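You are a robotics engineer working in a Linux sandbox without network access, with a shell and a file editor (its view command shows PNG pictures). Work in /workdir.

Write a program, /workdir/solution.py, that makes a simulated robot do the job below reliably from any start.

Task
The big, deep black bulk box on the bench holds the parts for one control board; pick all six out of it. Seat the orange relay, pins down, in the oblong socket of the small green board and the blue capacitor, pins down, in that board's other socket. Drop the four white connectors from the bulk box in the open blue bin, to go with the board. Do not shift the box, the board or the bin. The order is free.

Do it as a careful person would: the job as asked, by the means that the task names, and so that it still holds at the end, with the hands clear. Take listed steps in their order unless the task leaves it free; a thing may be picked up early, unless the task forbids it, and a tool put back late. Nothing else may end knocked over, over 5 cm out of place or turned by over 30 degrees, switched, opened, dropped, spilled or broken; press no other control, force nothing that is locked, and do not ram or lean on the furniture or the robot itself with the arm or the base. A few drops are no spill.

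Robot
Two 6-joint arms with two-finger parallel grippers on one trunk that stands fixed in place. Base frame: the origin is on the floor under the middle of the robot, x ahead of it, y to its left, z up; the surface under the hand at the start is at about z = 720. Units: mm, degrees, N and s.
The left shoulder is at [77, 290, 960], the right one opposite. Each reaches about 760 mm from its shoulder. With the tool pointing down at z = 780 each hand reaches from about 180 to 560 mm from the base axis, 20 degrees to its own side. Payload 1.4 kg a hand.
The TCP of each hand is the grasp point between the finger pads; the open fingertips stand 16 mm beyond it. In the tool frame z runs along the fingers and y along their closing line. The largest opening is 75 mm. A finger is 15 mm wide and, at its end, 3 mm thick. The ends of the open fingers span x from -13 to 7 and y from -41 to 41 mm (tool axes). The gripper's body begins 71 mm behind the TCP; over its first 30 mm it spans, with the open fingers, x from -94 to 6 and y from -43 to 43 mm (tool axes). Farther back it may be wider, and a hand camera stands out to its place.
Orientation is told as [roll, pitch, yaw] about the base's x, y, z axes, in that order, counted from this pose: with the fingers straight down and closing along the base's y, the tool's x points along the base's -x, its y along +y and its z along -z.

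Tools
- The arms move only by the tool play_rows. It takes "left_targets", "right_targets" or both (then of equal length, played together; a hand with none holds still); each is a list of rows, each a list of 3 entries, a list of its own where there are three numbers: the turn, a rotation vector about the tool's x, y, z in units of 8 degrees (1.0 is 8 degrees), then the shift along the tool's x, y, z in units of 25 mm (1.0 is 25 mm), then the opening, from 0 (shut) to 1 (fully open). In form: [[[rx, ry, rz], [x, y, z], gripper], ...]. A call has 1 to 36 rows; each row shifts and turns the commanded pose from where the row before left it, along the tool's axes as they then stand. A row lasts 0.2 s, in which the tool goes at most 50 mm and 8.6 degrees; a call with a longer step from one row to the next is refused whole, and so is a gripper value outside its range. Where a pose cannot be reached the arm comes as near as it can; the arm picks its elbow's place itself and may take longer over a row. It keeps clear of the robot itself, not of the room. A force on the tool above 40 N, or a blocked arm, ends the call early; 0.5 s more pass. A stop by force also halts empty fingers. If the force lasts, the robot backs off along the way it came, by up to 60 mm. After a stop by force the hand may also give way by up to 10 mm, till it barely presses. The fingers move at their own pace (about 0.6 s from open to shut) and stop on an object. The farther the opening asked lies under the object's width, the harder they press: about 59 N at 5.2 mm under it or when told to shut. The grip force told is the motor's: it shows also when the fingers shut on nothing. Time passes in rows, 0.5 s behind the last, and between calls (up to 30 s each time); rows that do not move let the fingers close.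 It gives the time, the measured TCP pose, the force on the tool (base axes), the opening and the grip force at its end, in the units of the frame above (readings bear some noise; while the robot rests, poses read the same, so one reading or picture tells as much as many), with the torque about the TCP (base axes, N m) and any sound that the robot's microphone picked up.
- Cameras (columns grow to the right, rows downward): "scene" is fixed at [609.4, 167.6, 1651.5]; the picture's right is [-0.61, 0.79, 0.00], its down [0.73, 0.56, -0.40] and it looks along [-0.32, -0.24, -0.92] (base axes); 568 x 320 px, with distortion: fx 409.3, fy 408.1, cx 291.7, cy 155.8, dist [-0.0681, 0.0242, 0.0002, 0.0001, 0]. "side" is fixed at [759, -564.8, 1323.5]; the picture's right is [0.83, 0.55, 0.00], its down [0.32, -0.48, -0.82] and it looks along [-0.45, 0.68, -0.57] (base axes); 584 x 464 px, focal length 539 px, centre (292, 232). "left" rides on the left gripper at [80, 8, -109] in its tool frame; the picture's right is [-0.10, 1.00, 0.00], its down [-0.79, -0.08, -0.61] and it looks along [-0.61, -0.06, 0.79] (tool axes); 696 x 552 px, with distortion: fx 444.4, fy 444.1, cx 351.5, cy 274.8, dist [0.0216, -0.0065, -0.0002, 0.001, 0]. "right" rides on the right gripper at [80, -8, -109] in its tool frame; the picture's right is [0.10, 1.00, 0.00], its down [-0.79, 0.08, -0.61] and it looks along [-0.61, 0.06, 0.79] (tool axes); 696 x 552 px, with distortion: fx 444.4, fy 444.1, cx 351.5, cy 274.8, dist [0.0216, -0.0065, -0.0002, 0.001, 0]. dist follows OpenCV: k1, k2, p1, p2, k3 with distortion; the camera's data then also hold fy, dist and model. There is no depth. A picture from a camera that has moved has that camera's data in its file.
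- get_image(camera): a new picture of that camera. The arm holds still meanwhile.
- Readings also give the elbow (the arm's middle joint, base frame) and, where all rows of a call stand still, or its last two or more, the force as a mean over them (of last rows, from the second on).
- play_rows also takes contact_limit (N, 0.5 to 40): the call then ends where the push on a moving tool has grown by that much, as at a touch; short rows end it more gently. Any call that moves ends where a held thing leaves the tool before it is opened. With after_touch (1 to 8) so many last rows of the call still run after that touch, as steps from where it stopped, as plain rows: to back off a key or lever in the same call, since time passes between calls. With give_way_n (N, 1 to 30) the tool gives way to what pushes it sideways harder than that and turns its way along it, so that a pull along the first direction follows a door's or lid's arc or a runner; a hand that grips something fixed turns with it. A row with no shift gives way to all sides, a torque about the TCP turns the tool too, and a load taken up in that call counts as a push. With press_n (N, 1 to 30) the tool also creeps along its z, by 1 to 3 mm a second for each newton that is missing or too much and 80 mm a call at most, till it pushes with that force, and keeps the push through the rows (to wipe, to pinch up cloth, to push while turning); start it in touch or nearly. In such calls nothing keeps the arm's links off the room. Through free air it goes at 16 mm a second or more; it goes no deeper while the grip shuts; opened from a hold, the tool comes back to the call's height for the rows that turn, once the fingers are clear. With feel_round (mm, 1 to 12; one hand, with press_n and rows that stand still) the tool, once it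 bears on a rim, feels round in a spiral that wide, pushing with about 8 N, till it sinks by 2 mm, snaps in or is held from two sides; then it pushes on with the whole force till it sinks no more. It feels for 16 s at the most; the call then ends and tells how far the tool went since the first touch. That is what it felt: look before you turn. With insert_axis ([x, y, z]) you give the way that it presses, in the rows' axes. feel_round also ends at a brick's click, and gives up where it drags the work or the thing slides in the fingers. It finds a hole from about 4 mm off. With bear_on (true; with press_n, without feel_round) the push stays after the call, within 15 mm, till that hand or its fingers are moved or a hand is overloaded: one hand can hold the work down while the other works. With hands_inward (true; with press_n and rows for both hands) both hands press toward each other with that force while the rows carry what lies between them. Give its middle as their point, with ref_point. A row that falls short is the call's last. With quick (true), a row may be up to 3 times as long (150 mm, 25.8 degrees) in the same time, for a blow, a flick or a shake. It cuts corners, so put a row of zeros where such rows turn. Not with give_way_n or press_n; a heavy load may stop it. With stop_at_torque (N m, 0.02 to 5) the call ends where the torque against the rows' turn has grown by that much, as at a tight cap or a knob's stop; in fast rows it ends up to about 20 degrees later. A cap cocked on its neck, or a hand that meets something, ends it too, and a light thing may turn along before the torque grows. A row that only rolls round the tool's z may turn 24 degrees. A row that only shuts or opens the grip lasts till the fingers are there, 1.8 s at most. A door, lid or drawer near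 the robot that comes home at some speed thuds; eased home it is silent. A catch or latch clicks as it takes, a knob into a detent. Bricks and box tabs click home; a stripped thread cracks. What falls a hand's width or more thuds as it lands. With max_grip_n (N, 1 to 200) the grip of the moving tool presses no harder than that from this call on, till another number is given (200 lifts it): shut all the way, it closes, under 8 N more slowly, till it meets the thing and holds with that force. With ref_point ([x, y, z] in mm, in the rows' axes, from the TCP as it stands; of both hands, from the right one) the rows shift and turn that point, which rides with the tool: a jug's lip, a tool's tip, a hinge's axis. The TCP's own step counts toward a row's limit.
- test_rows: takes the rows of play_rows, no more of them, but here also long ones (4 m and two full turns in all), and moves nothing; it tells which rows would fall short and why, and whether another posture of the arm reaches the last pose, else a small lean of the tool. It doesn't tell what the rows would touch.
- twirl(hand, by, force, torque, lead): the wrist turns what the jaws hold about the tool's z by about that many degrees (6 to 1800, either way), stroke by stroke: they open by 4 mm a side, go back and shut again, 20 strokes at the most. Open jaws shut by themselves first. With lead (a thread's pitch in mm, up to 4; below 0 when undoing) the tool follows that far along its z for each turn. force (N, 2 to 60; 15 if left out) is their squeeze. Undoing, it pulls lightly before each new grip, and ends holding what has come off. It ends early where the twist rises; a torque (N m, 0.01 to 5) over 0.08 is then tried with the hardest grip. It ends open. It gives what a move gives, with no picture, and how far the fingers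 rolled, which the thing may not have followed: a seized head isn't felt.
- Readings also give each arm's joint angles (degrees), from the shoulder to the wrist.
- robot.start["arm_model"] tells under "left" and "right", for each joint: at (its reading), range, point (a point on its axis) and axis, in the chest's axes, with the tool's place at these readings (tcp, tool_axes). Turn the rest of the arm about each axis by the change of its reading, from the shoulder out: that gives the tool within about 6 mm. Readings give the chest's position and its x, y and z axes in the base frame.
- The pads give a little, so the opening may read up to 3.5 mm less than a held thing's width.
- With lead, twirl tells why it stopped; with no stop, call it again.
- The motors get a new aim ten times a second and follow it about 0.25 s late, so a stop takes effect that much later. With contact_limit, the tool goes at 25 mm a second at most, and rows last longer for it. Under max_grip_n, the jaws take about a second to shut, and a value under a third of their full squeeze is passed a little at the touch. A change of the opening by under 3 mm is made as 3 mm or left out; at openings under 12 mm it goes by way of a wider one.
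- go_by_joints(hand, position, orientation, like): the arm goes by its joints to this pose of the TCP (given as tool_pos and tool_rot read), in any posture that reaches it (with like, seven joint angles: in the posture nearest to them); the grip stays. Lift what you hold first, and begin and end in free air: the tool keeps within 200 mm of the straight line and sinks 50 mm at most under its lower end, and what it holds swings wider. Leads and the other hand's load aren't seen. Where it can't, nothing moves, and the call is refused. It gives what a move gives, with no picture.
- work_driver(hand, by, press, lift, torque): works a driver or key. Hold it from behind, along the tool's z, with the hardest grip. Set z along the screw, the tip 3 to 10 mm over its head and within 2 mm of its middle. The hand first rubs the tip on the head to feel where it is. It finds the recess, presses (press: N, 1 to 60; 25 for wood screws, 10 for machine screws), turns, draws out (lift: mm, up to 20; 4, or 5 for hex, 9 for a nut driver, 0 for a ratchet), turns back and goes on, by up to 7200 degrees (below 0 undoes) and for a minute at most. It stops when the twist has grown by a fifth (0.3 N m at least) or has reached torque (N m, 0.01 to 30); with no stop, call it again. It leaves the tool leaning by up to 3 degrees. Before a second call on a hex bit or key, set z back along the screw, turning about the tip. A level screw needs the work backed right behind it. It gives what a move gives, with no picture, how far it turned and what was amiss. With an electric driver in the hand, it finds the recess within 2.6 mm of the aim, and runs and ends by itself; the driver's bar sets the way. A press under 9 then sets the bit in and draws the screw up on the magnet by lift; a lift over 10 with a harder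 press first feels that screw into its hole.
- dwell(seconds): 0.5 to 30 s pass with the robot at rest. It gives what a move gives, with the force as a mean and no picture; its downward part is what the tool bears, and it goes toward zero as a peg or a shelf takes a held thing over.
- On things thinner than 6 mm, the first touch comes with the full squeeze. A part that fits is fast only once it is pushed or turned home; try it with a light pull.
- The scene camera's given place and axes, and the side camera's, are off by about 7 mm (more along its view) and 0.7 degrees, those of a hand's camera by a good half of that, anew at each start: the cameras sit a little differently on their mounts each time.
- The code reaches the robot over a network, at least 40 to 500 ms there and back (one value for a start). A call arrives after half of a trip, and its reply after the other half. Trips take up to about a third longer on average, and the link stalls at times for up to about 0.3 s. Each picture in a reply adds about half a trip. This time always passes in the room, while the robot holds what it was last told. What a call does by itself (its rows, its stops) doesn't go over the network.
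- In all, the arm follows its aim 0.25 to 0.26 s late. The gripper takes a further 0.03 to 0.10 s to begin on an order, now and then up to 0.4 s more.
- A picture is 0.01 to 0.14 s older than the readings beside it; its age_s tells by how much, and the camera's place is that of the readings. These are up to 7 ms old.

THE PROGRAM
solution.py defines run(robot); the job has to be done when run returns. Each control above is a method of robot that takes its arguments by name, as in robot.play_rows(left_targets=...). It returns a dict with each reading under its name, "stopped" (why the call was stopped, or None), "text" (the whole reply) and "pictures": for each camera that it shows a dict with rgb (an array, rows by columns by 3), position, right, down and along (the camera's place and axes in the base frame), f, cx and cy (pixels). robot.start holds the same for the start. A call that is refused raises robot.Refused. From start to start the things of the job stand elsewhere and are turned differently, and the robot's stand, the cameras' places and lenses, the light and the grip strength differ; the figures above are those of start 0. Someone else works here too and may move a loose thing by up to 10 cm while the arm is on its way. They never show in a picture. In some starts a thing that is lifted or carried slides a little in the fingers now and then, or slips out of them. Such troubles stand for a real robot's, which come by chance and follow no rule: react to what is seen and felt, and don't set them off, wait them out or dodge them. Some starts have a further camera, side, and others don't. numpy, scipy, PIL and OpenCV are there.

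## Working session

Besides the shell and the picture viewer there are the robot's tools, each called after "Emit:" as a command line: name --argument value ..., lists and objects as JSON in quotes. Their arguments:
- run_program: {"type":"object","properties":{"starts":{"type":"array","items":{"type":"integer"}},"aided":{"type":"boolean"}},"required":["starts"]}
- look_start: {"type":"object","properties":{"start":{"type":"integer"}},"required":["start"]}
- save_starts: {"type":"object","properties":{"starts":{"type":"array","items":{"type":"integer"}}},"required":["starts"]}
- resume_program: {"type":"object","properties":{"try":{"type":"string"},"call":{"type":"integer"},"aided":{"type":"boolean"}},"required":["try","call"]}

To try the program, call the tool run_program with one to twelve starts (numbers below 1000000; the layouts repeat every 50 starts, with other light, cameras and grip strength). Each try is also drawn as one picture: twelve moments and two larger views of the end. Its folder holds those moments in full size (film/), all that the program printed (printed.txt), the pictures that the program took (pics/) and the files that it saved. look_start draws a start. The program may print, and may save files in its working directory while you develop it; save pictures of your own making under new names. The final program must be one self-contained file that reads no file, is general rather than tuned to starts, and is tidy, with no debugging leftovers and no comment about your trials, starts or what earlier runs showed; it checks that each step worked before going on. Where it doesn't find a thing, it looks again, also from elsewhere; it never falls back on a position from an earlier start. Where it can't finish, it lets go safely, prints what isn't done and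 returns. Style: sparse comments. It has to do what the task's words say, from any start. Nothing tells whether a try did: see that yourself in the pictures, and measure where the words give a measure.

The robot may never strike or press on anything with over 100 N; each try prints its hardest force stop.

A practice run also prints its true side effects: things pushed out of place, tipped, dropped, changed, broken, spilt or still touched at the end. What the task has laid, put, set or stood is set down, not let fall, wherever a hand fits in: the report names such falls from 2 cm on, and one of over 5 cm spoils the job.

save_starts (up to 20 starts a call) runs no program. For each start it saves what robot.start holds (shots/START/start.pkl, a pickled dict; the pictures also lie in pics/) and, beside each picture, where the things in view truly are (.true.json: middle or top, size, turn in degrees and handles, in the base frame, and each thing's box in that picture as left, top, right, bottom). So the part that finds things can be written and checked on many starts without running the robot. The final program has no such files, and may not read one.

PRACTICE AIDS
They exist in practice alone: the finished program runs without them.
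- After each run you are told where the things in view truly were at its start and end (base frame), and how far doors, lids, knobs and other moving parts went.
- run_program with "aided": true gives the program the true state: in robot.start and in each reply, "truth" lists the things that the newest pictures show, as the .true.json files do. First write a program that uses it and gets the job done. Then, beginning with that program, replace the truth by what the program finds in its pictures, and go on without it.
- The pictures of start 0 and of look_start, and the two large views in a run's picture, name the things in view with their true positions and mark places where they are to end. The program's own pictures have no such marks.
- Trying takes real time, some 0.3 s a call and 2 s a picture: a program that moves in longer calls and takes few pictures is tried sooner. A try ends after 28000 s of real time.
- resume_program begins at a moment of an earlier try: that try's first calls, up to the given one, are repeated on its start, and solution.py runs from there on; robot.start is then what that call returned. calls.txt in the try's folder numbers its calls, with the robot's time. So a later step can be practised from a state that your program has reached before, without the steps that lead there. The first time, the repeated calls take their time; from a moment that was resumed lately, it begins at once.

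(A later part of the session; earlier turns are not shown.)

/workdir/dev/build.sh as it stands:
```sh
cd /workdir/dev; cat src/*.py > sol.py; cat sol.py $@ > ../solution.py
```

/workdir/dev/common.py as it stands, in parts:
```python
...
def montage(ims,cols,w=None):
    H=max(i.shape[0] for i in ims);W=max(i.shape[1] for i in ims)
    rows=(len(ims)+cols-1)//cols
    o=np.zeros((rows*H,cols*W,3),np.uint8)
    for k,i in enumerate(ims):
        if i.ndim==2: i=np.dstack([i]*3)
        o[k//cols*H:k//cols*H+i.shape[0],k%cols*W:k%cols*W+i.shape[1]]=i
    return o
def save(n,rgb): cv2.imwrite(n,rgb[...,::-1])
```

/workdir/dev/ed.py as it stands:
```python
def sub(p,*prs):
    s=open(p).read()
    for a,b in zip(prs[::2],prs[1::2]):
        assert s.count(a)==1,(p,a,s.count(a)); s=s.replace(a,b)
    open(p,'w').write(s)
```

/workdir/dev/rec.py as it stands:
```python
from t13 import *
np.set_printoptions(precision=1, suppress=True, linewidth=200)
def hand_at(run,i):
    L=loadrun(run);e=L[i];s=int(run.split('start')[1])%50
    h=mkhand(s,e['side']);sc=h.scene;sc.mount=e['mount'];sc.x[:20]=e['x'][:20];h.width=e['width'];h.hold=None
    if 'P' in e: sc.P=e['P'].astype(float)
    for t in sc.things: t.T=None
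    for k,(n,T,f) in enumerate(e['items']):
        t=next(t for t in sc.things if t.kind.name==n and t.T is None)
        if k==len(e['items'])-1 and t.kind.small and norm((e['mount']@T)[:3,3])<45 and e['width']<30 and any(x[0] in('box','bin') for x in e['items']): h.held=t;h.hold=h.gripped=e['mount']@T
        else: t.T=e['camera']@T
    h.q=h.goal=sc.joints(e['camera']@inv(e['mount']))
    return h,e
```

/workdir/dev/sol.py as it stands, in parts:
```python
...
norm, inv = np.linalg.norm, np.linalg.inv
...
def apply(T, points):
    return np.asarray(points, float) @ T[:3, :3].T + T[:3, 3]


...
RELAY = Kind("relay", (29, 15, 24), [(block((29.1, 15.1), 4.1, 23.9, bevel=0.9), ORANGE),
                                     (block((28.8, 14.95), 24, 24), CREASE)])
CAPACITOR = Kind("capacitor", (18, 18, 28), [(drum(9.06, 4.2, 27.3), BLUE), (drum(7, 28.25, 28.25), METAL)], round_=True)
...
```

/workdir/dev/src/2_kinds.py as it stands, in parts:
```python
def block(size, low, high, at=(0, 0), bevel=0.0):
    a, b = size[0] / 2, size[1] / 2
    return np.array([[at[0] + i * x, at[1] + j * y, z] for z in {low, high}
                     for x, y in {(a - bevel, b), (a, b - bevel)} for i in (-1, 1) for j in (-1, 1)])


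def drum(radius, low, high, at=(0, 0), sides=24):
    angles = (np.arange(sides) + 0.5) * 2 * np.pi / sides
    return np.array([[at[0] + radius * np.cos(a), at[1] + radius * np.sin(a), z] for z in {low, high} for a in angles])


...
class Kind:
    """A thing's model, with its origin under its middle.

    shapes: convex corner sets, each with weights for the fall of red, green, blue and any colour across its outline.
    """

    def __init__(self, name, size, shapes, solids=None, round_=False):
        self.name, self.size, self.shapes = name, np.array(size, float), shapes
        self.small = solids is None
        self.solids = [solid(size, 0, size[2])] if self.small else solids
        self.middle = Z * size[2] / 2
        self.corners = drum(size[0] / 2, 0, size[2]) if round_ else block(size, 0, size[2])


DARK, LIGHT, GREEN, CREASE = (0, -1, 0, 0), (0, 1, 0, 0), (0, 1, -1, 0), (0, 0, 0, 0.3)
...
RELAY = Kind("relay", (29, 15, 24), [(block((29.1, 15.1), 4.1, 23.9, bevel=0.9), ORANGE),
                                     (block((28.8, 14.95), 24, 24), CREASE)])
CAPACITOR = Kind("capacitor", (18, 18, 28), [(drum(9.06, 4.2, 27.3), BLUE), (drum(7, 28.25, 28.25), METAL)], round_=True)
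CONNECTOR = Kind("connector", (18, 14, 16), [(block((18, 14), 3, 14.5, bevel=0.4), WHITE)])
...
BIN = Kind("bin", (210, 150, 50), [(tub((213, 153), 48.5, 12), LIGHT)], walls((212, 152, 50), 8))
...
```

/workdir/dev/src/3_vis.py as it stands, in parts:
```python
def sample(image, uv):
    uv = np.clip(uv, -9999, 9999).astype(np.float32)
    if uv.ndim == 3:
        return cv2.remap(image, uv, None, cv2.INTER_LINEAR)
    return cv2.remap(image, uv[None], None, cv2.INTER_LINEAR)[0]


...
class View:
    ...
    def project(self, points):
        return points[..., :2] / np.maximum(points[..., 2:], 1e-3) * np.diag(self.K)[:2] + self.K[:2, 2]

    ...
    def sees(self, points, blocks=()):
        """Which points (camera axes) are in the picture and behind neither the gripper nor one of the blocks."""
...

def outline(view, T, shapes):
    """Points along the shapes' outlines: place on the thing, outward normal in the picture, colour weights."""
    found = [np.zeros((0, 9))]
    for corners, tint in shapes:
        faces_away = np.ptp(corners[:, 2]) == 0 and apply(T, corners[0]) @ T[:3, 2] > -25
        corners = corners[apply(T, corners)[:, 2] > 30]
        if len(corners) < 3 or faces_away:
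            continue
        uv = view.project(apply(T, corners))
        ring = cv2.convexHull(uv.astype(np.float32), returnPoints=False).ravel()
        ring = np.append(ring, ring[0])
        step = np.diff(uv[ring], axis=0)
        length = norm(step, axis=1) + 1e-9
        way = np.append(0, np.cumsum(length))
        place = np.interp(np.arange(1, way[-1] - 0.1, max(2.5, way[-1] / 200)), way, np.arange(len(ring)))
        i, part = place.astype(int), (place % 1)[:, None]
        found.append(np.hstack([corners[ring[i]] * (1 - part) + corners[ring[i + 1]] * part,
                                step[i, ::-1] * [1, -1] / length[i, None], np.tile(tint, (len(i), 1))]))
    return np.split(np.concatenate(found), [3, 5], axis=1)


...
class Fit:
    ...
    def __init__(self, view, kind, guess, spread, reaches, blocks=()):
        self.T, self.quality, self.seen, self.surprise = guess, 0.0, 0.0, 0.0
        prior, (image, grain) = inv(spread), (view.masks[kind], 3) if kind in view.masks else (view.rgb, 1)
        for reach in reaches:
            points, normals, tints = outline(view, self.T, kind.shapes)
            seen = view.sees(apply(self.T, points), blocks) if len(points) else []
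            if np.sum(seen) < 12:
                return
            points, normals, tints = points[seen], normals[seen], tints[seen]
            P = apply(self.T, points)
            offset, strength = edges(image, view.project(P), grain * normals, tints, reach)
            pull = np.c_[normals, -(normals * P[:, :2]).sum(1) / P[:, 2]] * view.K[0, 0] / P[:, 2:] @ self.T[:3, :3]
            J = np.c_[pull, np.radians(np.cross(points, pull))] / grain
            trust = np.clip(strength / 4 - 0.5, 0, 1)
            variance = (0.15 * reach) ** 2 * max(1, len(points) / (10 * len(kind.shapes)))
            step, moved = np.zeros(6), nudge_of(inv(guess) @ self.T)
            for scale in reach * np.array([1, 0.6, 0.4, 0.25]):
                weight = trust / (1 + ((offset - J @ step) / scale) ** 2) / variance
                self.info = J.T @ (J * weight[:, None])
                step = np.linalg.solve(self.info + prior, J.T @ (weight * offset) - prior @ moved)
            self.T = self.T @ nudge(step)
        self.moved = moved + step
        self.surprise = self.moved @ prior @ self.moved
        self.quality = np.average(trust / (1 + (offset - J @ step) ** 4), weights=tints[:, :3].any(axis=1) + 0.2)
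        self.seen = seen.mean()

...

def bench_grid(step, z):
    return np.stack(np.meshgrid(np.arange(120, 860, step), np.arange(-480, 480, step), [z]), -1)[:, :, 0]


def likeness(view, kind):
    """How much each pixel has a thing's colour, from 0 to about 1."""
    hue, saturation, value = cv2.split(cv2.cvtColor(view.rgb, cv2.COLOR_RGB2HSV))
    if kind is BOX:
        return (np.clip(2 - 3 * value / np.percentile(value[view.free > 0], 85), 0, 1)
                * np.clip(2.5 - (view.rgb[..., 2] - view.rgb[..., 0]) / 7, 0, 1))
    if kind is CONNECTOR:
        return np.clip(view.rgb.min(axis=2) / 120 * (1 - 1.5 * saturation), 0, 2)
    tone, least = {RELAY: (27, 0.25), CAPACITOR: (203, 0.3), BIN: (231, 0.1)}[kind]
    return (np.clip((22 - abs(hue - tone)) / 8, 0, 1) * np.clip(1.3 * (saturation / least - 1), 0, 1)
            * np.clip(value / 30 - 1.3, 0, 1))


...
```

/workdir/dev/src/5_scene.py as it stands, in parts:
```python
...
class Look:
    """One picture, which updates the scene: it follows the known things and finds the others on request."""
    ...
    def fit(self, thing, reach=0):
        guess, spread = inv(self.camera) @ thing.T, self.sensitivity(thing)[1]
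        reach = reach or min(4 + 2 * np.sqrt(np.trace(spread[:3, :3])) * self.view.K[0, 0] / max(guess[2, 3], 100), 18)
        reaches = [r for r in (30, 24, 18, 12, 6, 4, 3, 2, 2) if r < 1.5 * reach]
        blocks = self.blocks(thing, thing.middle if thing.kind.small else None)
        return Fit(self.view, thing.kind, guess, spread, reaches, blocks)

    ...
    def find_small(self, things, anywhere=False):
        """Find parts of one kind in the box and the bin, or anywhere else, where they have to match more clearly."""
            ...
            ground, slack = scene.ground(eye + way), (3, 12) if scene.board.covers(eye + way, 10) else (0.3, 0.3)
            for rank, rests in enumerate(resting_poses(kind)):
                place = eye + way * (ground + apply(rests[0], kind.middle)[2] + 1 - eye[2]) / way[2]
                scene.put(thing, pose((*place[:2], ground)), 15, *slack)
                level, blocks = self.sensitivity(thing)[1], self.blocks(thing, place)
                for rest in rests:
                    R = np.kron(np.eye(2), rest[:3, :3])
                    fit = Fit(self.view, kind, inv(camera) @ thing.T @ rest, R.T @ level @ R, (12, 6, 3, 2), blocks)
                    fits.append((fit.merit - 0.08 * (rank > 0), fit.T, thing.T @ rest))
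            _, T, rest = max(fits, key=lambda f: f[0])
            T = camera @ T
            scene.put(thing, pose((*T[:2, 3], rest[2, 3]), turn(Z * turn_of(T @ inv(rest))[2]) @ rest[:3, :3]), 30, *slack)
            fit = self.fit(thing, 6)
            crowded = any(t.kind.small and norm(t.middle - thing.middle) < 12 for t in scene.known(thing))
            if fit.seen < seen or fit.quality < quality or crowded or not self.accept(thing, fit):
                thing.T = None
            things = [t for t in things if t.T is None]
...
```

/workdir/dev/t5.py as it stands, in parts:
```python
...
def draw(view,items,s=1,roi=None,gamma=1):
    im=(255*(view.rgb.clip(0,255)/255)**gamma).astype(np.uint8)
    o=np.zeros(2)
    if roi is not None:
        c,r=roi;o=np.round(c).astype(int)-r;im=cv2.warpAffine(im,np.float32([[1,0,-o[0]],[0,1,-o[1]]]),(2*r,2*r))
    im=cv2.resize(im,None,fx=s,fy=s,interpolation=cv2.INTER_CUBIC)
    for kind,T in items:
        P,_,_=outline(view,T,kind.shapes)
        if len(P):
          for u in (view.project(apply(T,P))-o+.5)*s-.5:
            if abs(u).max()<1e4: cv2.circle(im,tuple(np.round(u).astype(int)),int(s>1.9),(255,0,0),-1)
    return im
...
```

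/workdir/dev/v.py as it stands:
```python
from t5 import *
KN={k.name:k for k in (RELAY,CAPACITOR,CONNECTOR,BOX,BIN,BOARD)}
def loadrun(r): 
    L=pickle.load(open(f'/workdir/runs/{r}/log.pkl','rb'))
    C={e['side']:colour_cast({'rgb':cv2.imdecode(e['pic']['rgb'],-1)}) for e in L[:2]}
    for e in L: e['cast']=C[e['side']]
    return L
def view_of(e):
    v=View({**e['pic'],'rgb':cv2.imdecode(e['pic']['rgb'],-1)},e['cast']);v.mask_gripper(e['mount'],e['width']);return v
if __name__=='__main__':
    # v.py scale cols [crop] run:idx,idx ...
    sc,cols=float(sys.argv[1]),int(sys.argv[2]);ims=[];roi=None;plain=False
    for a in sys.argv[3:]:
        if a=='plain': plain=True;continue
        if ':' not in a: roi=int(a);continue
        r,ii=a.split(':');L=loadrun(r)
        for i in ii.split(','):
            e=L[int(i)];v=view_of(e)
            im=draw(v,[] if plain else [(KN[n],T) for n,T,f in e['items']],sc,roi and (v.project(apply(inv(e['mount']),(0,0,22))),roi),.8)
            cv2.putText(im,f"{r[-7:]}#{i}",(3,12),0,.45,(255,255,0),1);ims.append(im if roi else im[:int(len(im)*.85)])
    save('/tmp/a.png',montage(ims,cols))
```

Emit:
run_program --starts '[54,57,63,62]'

```text
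start 54: the program ran to its end; ended at 173 s after 76 calls; force stops 0; side effects: board done relay was dropped, not set down; picture: runs/018_start54/film.png
truly, at the start (base frame, mm): orange relay middle [310.0, 5.0, 736.0], turned -90.0 degrees; green board relay socket top [363.0, -240.0, 728.0], turned -127.0 degrees; blue capacitor middle [370.0, 5.0, 738.0], turned -90.0 degrees; green board capacitor socket top [326.0, -288.0, 728.0], turned -127.0 degrees; white connector middle [370.0, 100.0, 732.0], turned -70.0 degrees; blue parts bin middle [545.0, -90.0, 745.0], turned -90.0 degrees; white connector middle [375.0, 60.0, 732.0], turned -20.0 degrees; white connector middle [315.0, 100.0, 732.0], turned -90.0 degrees; white connector middle [310.0, 60.0, 732.0], turned -45.0 degrees; black bulk box middle [330.0, 60.0, 762.0], turned 0.0 degrees; green control board middle [332.0, -261.0, 727.0], turned -127.0 degrees; parts scale tare button middle [504.0, 185.0, 739.0], slid to -0.0 (shut 0.0, open 2.0); board brush middle [510.0, 80.0, 736.0], turned 0.0 degrees; flux remover spray button middle [620.0, 85.0, 862.0], slid to -0.0 (shut 0.0, open 3.0); flux remover can middle [620.0, 85.0, 785.0], turned -90.0 degrees; job card middle [350.0, 400.0, 720.0], turned -90.0 degrees
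truly, at the end (base frame, mm): orange relay middle [332.0, -36.0, 738.0], turned -53.0 degrees; green board relay socket top [363.0, -240.0, 728.0], turned -127.0 degrees; blue capacitor middle [366.0, 80.0, 733.0], turned 126.0 degrees; green board capacitor socket top [326.0, -288.0, 728.0], turned -127.0 degrees; white connector middle [365.0, 102.0, 732.0], turned -70.0 degrees; blue parts bin middle [545.0, -90.0, 745.0], turned -90.0 degrees; white connector middle [371.0, 52.0, 732.0], turned -21.0 degrees; white connector middle [315.0, 100.0, 732.0], turned -90.0 degrees; white connector middle [313.0, 68.0, 732.0], turned -19.0 degrees; black bulk box middle [330.0, 60.0, 762.0], turned 0.0 degrees; board brush middle [510.0, 80.0, 736.0], turned 0.0 degrees; parts scale tare button middle [504.0, 185.0, 739.0], slid to -0.0 (shut 0.0, open 2.0); job card middle [350.0, 400.0, 720.0], turned -90.0 degrees; flux remover spray button middle [620.0, 85.0, 862.0], slid to -0.0 (shut 0.0, open 3.0); flux remover can middle [620.0, 85.0, 785.0], turned -90.0 degrees; parts scale middle [590.0, 240.0, 729.0], turned -90.0 degrees
truly, parts that move: parts scale tare button slides from 0 (shut) to 2 (open) mm: -0 at the start, -0 to -0 on the way, -0 at the end; flux remover spray button slides from 0 (shut) to 3 (open) mm: -0 at the start, -0 to -0 on the way, -0 at the end; green start button slides from 0 (shut) to 3 (open) mm: -0 at the start, -0 to -0 on the way, -0 at the end
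[16] right relay cost 0.1
[31] REPLY None ['heard: thud']
[31] right capacitor cost 0.0
[45] REPLY None ['heard: thud']
[76] real 259 cpu 21 sim 173 pics 27

start 57: the program crashed; ended at 40 s after 15 calls; force stops 0; side effects: none; picture: runs/018_start57/film.png
truly, at the start (base frame, mm): orange relay middle [310.0, 55.0, 736.0], turned -90.0 degrees; green board relay socket top [318.0, -149.0, 728.0], turned 151.0 degrees; blue capacitor middle [370.0, 55.0, 738.0], turned -90.0 degrees; green board capacitor socket top [265.0, -119.0, 728.0], turned 151.0 degrees; white connector middle [370.0, 150.0, 732.0], turned -70.0 degrees; blue parts bin middle [545.0, -40.0, 745.0], turned -90.0 degrees; white connector middle [375.0, 110.0, 732.0], turned -20.0 degrees; white connector middle [315.0, 150.0, 732.0], turned -90.0 degrees; white connector middle [310.0, 110.0, 732.0], turned -45.0 degrees; green control board middle [293.0, -121.0, 727.0], turned 151.0 degrees; black bulk box middle [330.0, 110.0, 762.0], turned 0.0 degrees; sponge middle [530.0, -210.0, 736.0]; board brush middle [510.0, 130.0, 736.0], turned 0.0 degrees; parts scale tare button middle [504.0, 235.0, 739.0], slid to -0.0 (shut 0.0, open 2.0); flux remover spray button middle [620.0, 135.0, 862.0], slid to -0.0 (shut 0.0, open 3.0); flux remover can middle [620.0, 135.0, 785.0], turned -90.0 degrees
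truly, at the end (base frame, mm): orange relay middle [310.0, 55.0, 736.0], turned -90.0 degrees; green board relay socket top [318.0, -149.0, 728.0], turned 151.0 degrees; blue capacitor middle [370.0, 55.0, 738.0], turned -90.0 degrees; green board capacitor socket top [265.0, -119.0, 728.0], turned 151.0 degrees; white connector middle [370.0, 150.0, 732.0], turned -70.0 degrees; blue parts bin middle [545.0, -40.0, 745.0], turned -90.0 degrees; white connector middle [375.0, 110.0, 732.0], turned -20.0 degrees; white connector middle [315.0, 150.0, 732.0], turned -90.0 degrees; white connector middle [310.0, 110.0, 732.0], turned -45.0 degrees; job card middle [350.0, 450.0, 720.0], turned -90.0 degrees; parts scale tare button middle [504.0, 235.0, 739.0], slid to -0.0 (shut 0.0, open 2.0); black bulk box middle [330.0, 110.0, 762.0], turned 0.0 degrees; green control board middle [293.0, -121.0, 727.0], turned 151.0 degrees; blue ink pad middle [350.0, 600.0, 726.0], turned -90.0 degrees; parts scale middle [590.0, 290.0, 729.0], turned -90.0 degrees; board brush middle [510.0, 130.0, 736.0], turned 0.0 degrees
truly, parts that move: parts scale tare button slides from 0 (shut) to 2 (open) mm: -0 at the start, -0 to -0 on the way, -0 at the end; flux remover spray button slides from 0 (shut) to 3 (open) mm: -0 at the start, -0 to -0 on the way, -0 at the end
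[14] right relay no plan up -1.0
[15] real 72 cpu 11 sim 40 pics 7
Traceback (most recent call last):
  File "solution.py", line 1314, in run
    try: _run(_R(robot))
         ~~~~^^^^^^^^^^^
  File "solution.py", line 1261, in run
    Job(robot).work()
    ~~~~~~~~~~~~~~~^^
  File "solution.py", line 1332, in _work
    h.travel(h.scene.joints(t)); h.lose_hold(); h.grip(75)
                                 ~~~~~~~~~~~^^
  File "solution.py", line 987, in lose_hold
    self.last_place = self.held.hint = np.append(apply(self.tool, PINCH)[:2], self.scene.bench)
                      ^^^^^^^^^^^^^^
AttributeError: 'NoneType' object has no attribute 'hint' and no __dict__ for setting new attributes

start 63: the program ran to its end; ended at 152 s after 59 calls; force stops 0; side effects: board done capacitor was dropped, not set down; board done relay was dropped, not set down; picture: runs/018_start63/film.png
truly, at the start (base frame, mm): orange relay middle [360.0, 5.0, 736.0], turned -90.0 degrees; green board relay socket top [334.0, -152.0, 728.0], turned 2.0 degrees; blue capacitor middle [420.0, 5.0, 738.0], turned -90.0 degrees; green board capacitor socket top [394.0, -150.0, 728.0], turned 2.0 degrees; white connector middle [420.0, 100.0, 732.0], turned -70.0 degrees; blue parts bin middle [595.0, -90.0, 745.0], turned -90.0 degrees; white connector middle [425.0, 60.0, 732.0], turned -20.0 degrees; white connector middle [365.0, 100.0, 732.0], turned -90.0 degrees; white connector middle [360.0, 60.0, 732.0], turned -45.0 degrees; black bulk box middle [380.0, 60.0, 762.0], turned 0.0 degrees; green control board middle [369.0, -163.0, 727.0], turned 2.0 degrees; board brush middle [560.0, 80.0, 736.0], turned 0.0 degrees; parts scale tare button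 middle [554.0, 185.0, 739.0], slid to -0.0 (shut 0.0, open 2.0); flux remover spray button middle [670.0, 85.0, 862.0], slid to -0.0 (shut 0.0, open 3.0); flux remover can middle [670.0, 85.0, 785.0], turned -90.0 degrees; job card middle [400.0, 400.0, 720.0], turned -90.0 degrees
truly, at the end (base frame, mm): orange relay middle [462.0, -54.0, 731.0], turned 53.0 degrees; green board relay socket top [334.0, -152.0, 728.0], turned 2.0 degrees; blue capacitor middle [309.0, 0.0, 733.0], turned -17.0 degrees; green board capacitor socket top [394.0, -150.0, 728.0], turned 2.0 degrees; white connector middle [420.0, 100.0, 732.0], turned -70.0 degrees; blue parts bin middle [595.0, -90.0, 745.0], turned -90.0 degrees; white connector middle [425.0, 60.0, 732.0], turned -20.0 degrees; white connector middle [365.0, 100.0, 732.0], turned -90.0 degrees; white connector middle [360.0, 60.0, 732.0], turned -45.0 degrees; black bulk box middle [380.0, 60.0, 762.0], turned 0.0 degrees; green control board middle [369.0, -163.0, 727.0], turned 2.0 degrees; job card middle [400.0, 400.0, 720.0], turned -90.0 degrees; board brush middle [560.0, 80.0, 736.0], turned 0.0 degrees; blue ink pad middle [400.0, 550.0, 726.0], turned -90.0 degrees; parts scale tare button middle [554.0, 185.0, 739.0], slid to -0.0 (shut 0.0, open 2.0); flux remover spray button middle [670.0, 85.0, 862.0], slid to -0.0 (shut 0.0, open 3.0)
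truly, parts that move: parts scale tare button slides from 0 (shut) to 2 (open) mm: -0 at the start, -0 to -0 on the way, -0 at the end; flux remover spray button slides from 0 (shut) to 3 (open) mm: -0 at the start, -0 to -0 on the way, -0 at the end
[8] right relay cost 2.0
[23] REPLY None ['heard: thud']
[23] right capacitor cost 0.2
[31] right capacitor cost 0.0
[45] REPLY None ['heard: thud']
[59] real 229 cpu 18 sim 151 pics 23

start 62: the program ran to its end; ended at 164 s after 75 calls; force stops 0; side effects: board done relay was dropped, not set down; board done capacitor was dropped, not set down; picture: runs/018_start62/film.png
truly, at the start (base frame, mm): orange relay middle [360.0, 55.0, 736.0], turned -90.0 degrees; green board relay socket top [322.0, -170.0, 728.0], turned 39.0 degrees; blue capacitor middle [420.0, 55.0, 738.0], turned -90.0 degrees; green board capacitor socket top [369.0, -132.0, 728.0], turned 39.0 degrees; white connector middle [420.0, 150.0, 732.0], turned -70.0 degrees; blue parts bin middle [595.0, -40.0, 745.0], turned -90.0 degrees; white connector middle [425.0, 110.0, 732.0], turned -20.0 degrees; white connector middle [365.0, 150.0, 732.0], turned -90.0 degrees; white connector middle [360.0, 110.0, 732.0], turned -45.0 degrees; black bulk box middle [380.0, 110.0, 762.0], turned 0.0 degrees; green control board middle [357.0, -157.0, 727.0], turned 39.0 degrees; board brush middle [560.0, 130.0, 736.0], turned 0.0 degrees; parts scale tare button middle [554.0, 235.0, 739.0], slid to -0.0 (shut 0.0, open 2.0); sponge middle [580.0, -210.0, 736.0]; flux remover spray button middle [670.0, 135.0, 862.0], slid to -0.0 (shut 0.0, open 3.0); flux remover can middle [670.0, 135.0, 785.0], turned -90.0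 degrees
truly, at the end (base frame, mm): orange relay middle [324.0, 55.0, 731.0], turned -18.0 degrees; green board relay socket top [322.0, -170.0, 728.0], turned 39.0 degrees; blue capacitor middle [408.0, 62.0, 733.0], turned -10.0 degrees; green board capacitor socket top [369.0, -132.0, 728.0], turned 39.0 degrees; white connector middle [420.0, 150.0, 732.0], turned -70.0 degrees; blue parts bin middle [595.0, -40.0, 745.0], turned -90.0 degrees; white connector middle [425.0, 110.0, 732.0], turned -20.0 degrees; white connector middle [365.0, 150.0, 732.0], turned -90.0 degrees; white connector middle [360.0, 110.0, 732.0], turned -45.0 degrees; black bulk box middle [380.0, 110.0, 762.0], turned 0.0 degrees; board brush middle [560.0, 130.0, 736.0], turned 0.0 degrees; parts scale tare button middle [554.0, 235.0, 739.0], slid to -0.0 (shut 0.0, open 2.0); green control board middle [357.0, -157.0, 727.0], turned 39.0 degrees; job card middle [400.0, 450.0, 720.0], turned -90.0 degrees; flux remover spray button middle [670.0, 135.0, 862.0], slid to -0.0 (shut 0.0, open 3.0); flux remover can middle [670.0, 135.0, 785.0], turned -90.0 degrees
truly, parts that move: parts scale tare button slides from 0 (shut) to 2 (open) mm: -0 at the start, -0 to -0 on the way, -0 at the end; flux remover spray button slides from 0 (shut) to 3 (open) mm: -0 at the start, -0 to -0 on the way, -0 at the end
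[8] right relay cost 2.0
[22] REPLY None ['heard: thud']
[22] right capacitor cost 0.3
[36] REPLY None ['heard: thud']
[75] real 241 cpu 21 sim 164 pics 25
```

```bash
cd /workdir/dev; cat > crop.py <<'EOF'
# crops round the orange / blue blobs near given true places
from v import *
TR={'018_start54':[(332,-36,738),(366,80,733)],'018_start63':[(462,-54,731),(309,0,733)],'018_start62':[(324,55,731),(408,62,733)],'018_start57':[(310,55,736),(370,55,738)]}
ims=[]
for r,ps in TR.items():
    L=loadrun(r)
    for k,p in zip((RELAY,CAPACITOR),ps):
        n=0
        for i,e in list(enumerate(L))[::-1]:
            if e['call']<{'54':46,'63':46,'62':37,'57':12}[r[-2:]]: break
            v=view_of(e);P=apply(inv(e['camera']),p);c=v.project(P)
            if not(20<c[0]<676 and 20<c[1]<430) or n>=7: continue
            rad=int(32*444/P[2]);n+=1
            im=draw(v,[(KN[m],T) for m,T,f in e['items'] if m==k.name],85/rad,(c,rad),.8);im=cv2.resize(im,(170,170))
            up=[(e['camera']@T)[:3,2] for m,T,f in e['items'] if m==k.name]
            cv2.putText(im,f"{r[-2:]}#{i} "+(' '.join(f'{x:.1f}' for x in up[0]) if up else '-'),(2,11),0,.38,(255,255,0),1);ims.append(im)
save('/tmp/a.png',montage(ims,9))
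EOF
python crop.py
```

```text
(no output)
```

View /tmp/a.png

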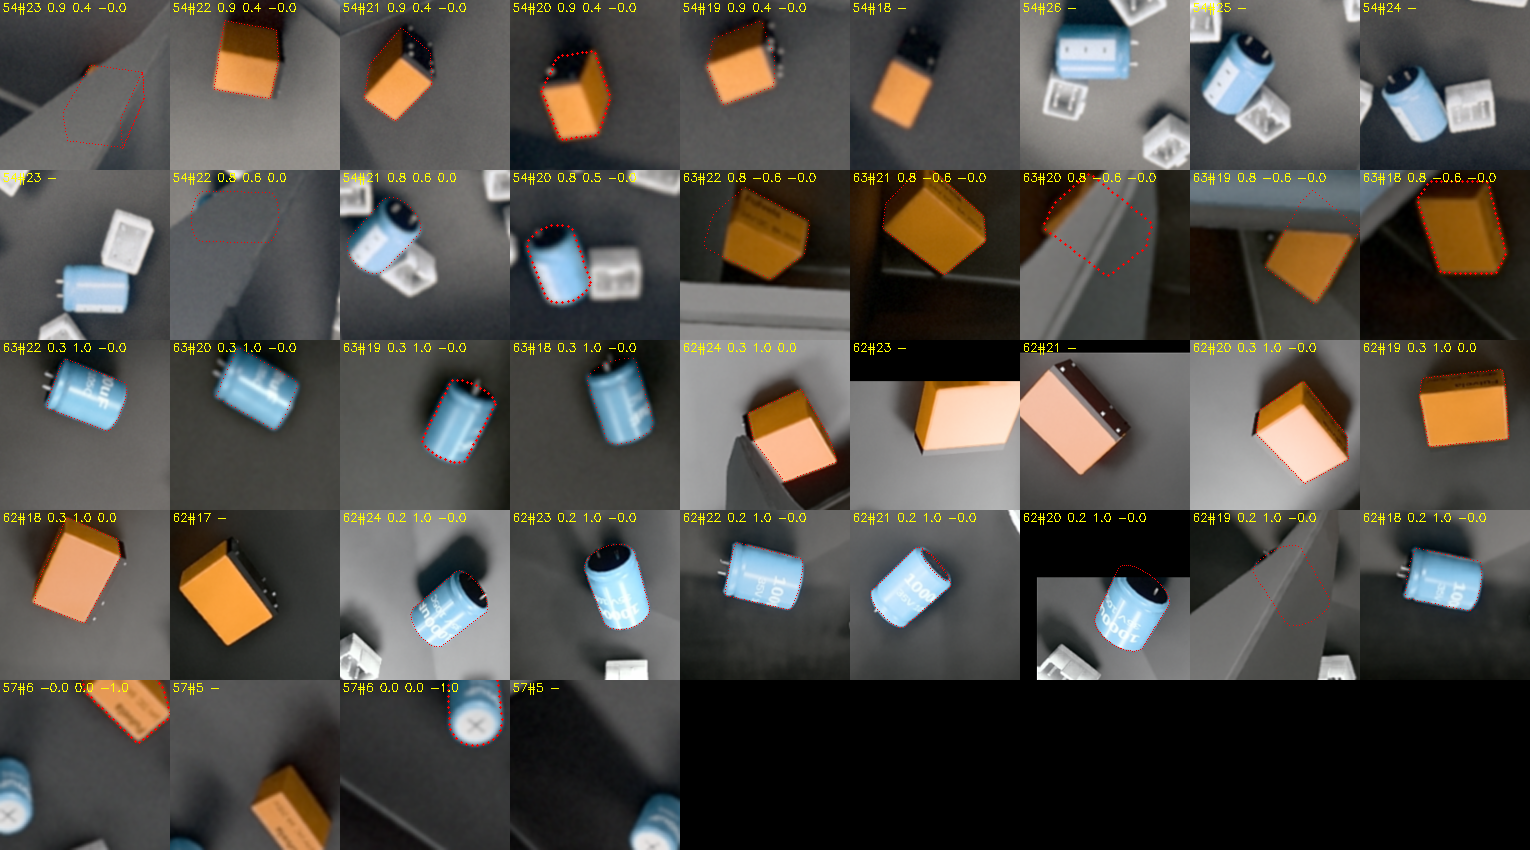

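```bash
cd /workdir/dev; cat > e.py <<'EOF'
from ed import sub
sub('src/2_kinds.py',
'''    shapes: convex corner sets, each with weights for the fall of red, green, blue and any colour across its outline.
''','''    shapes: convex corner sets, each with weights for the fall of red, green, blue and any colour across its outline.
    base: the corners of the black face that bears the pins.
''',
'''solids=None, round_=False):
        self.name, self.size, self.shapes = name, np.array(size, float), shapes
''','''solids=None, base=None, corners=None):
        self.name, self.size, self.shapes, self.base = name, np.array(size, float), shapes, base
''',
'''        self.corners = drum(size[0] / 2, 0, size[2]) if round_ else block(size, 0, size[2])
''','''        self.corners = block(size, 0, size[2]) if corners is None else corners
''',
'''(block((28.8, 14.95), 24, 24), CREASE)])''','''(block((28.8, 14.95), 24, 24), CREASE)], base=block((28, 14), 3.7, 3.7))''',
''', round_=True)''',''',
                 base=drum(8.3, 4, 4), corners=drum(9, 0, 28))''')
sub('src/3_vis.py',
'''def outline(view, T, shapes):
    """Points along the shapes' outlines: place on the thing, outward normal in the picture, colour weights."""
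    found = [np.zeros((0, 9))]
    for corners, tint in shapes:
        faces_away = np.ptp(corners[:, 2]) == 0 and apply(T, corners[0]) @ T[:3, 2] > -25
        corners = corners[apply(T, corners)[:, 2] > 30]
        if len(corners) < 3 or faces_away:
            continue
''','''def outline(view, T, kind):
    """Points along a thing's outlines: place on the thing, outward normal in the picture, colour weights."""
    found, eye = [np.zeros((0, 9))], inv(T)[:3, 3]
    shapes = [(corners, tint) for corners, tint in kind.shapes if np.ptp(corners[:, 2]) or eye[2] > corners[0, 2] + 25]
    shows_base = kind.base is not None and eye[2] < -0.15 * norm(eye)
    for corners, tint in shapes + shows_base * [(kind.base, DARK)]:
        corners = corners[apply(T, corners)[:, 2] > 30]
        if len(corners) < 3:
            continue
''',
'''    return np.split(np.concatenate(found), [3, 5], axis=1)
''','''        if shows_base and tint != DARK:
            found[-1] = found[-1][found[-1][:, 2] > 5]
    return np.split(np.concatenate(found), [3, 5], axis=1)
''',
'''outline(view, self.T, kind.shapes)''','''outline(view, self.T, kind)''',
'''def bench_grid(''','''def wrong_end(view, kind, T):
    """How much the end that faces the camera belies a part's pose, from 0 to 1: the base is black, the top is not."""
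    if kind.base is None:
        return 0
    facing = -T[:3, 2] @ T[:3, 3] / norm(T[:3, 3])
    face = kind.base * (0.6, 0.6, 1) + Z * (kind.size[2] - 4) * (facing > 0)
    value = np.median(sample(view.rgb, view.project(apply(T, face))).max(axis=1))
    return np.clip(-2 * facing * np.clip((value - 50) / 15, -1, 1), 0, 1)


def bench_grid(''',
'''    tone, least = {RELAY: (27, 0.25), CAPACITOR: (203, 0.3), BIN: (231, 0.1)}[kind]
    return (np.clip((22 - abs(hue - tone)) / 8, 0, 1) * np.clip(1.3 * (saturation / least - 1), 0, 1)
''','''    tone, pale, full = {RELAY: (27, 0.2, 0.44), CAPACITOR: (203, 0.15, 0.53), BIN: (231, 0.1, 0.18)}[kind]
    return (np.clip((22 - abs(hue - tone)) / 8, 0, 1) * np.clip((saturation - pale) / (full - pale), 0, 1)
''')
sub('src/5_scene.py','''fits.append((fit.merit - 0.08 * (rank > 0), fit.T''','''fits.append((fit.merit - 0.08 * (rank > 0) - 0.4 * wrong_end(self.view, kind, fit.T), fit.T''')
sub('t5.py','outline(view,T,kind.shapes)','outline(view,T,kind)')
EOF
python e.py; bash build.sh dbg.py
cat > crop.py <<'EOF'
# fresh find in each picture, crops round true places
from rec import *
TR={'018_start54':[(332,-36,738),(366,80,733)],'018_start63':[(462,-54,731),(309,0,733)],'018_start62':[(324,55,731),(408,62,733)],'018_start57':[(310,55,736),(370,55,738)]}
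ims=[];Q=[]
old=Look.fit
def f(s,t,reach=0):
    o=old(s,t,reach);Q.append(o);return o
Look.fit=f
for r,ps in TR.items():
    L=loadrun(r)
    for j,(k,p) in enumerate(zip((RELAY,CAPACITOR),ps)):
        for i,e in list(enumerate(L))[::-1]:
            if e['call']<{'54':46,'63':46,'62':37,'57':14}[r[-2:]]: break
            v=view_of(e);P=apply(inv(e['camera']),p);c=v.project(P)
            if not v.sees(P[None])[0]: continue
            h,_=hand_at(r,i);t=h.scene.parts[j];t.T=None;lk=Look(h.scene,v,h.q,0);Q.clear();t0=time.time();lk.find_small([t]);t0=time.time()-t0
            if t.T is not None: c=v.project(apply(inv(lk.camera),t.middle))
            rad=int(30*444/P[2])
            im=draw(v,[(k,inv(lk.camera)@t.T)] if t.T is not None else [],85/rad,(c,rad),.8);im=cv2.resize(im,(170,170))
            cv2.putText(im,f"{r[-2:]}#{i} "+(' '.join(f'{x:.1f}' for x in t.T[:3,2]) if t.T is not None else '-'),(2,11),0,.38,(255,255,0),1)
            cv2.putText(im,f"{t0:.1f}s "+' '.join(f'{q.quality*100:.0f}/{q.seen*100:.0f}' for q in Q[:2]),(2,165),0,.38,(255,255,0),1);ims.append(im)
save('/tmp/a.png',montage(ims,9))
EOF
python crop.py
```

```text
Traceback (most recent call last):
  File "/workdir/dev/crop.py", line 16, in <module>
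    h,_=hand_at(r,i);t=h.scene.parts[j];t.T=None;lk=Look(h.scene,v,h.q,0);Q.clear();t0=time.time();lk.find_small([t]);t0=time.time()-t0
                                                    ~~~~^^^^^^^^^^^^^^^^^
  File "/workdir/dev/sol.py", line 533, in __init__
    self.follow(thing)
    ~~~~~~~~~~~^^^^^^^
  File "/workdir/dev/sol.py", line 584, in follow
    fit = self.fit(thing)
  File "/workdir/dev/crop.py", line 7, in f
    o=old(s,t,reach);Q.append(o);return o
  File "/workdir/dev/sol.py", line 561, in fit
    return Fit(self.view, thing.kind, guess, spread, reaches, blocks)
  File "/workdir/dev/sol.py", line 267, in __init__
    points, normals, tints = outline(view, self.T, kind)
                             ~~~~~~~^^^^^^^^^^^^^^^^^^^^
  File "/workdir/dev/sol.py", line 226, in outline
    for corners, tint in shapes + shows_base * [(kind.base, DARK)]:
                                  ~~~~~~~~~~~^~~~~~~~~~~~~~~~~~~~~
TypeError: can't multiply sequence by non-int of type 'numpy.bool'
```

View /tmp/a.png

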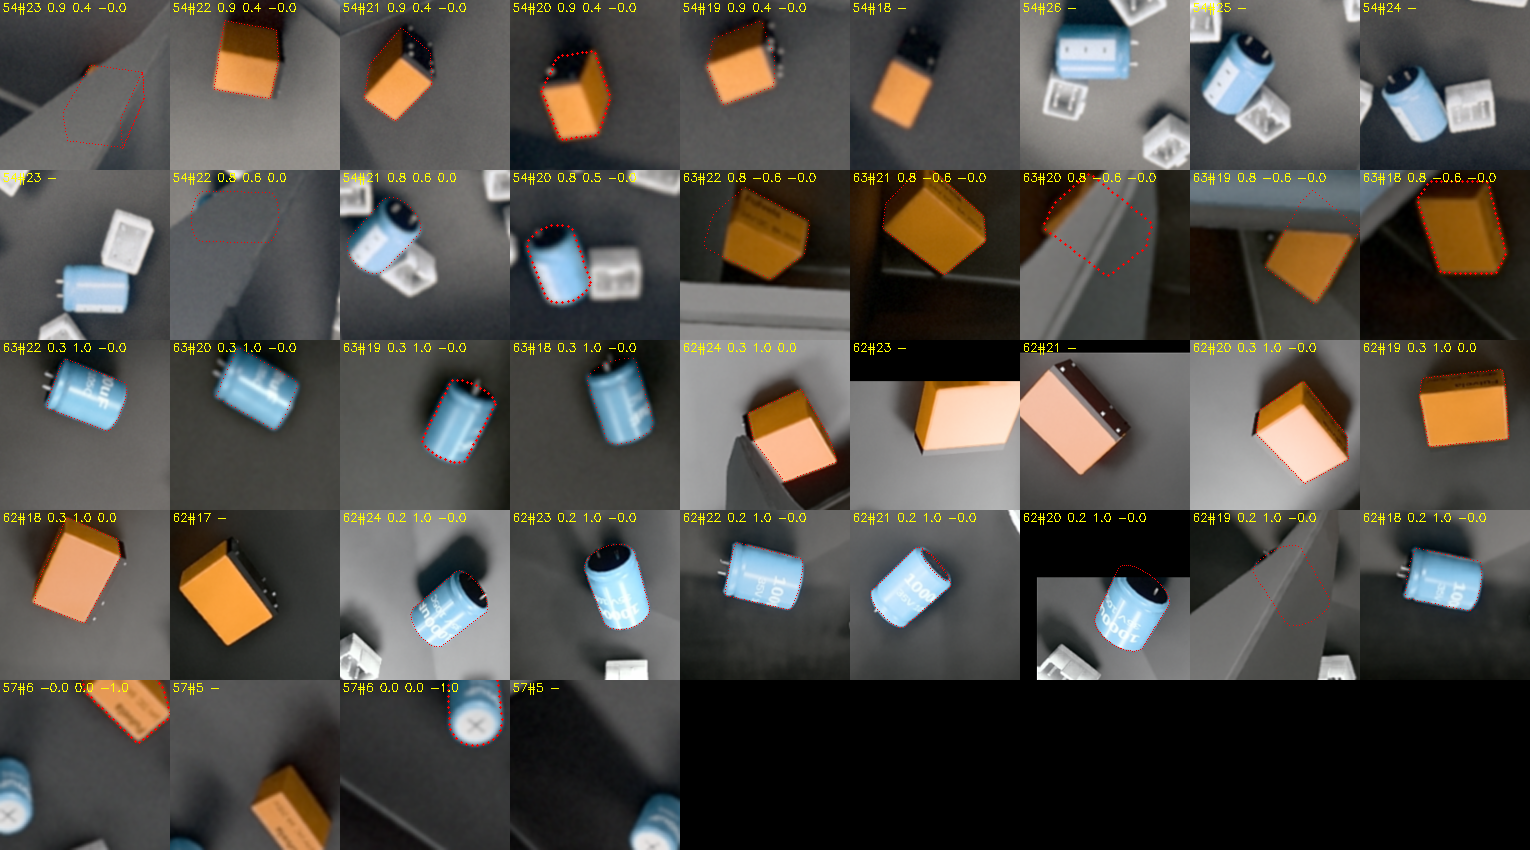

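```bash
cd /workdir/dev; python - <<'EOF'
from ed import sub
sub('src/3_vis.py',"shapes + shows_base * [(kind.base, DARK)]:","shapes + ([(kind.base, DARK)] if shows_base else []):")
EOF
bash build.sh dbg.py; rm /tmp/a.png; python crop.py
```

```text
(no output)
```

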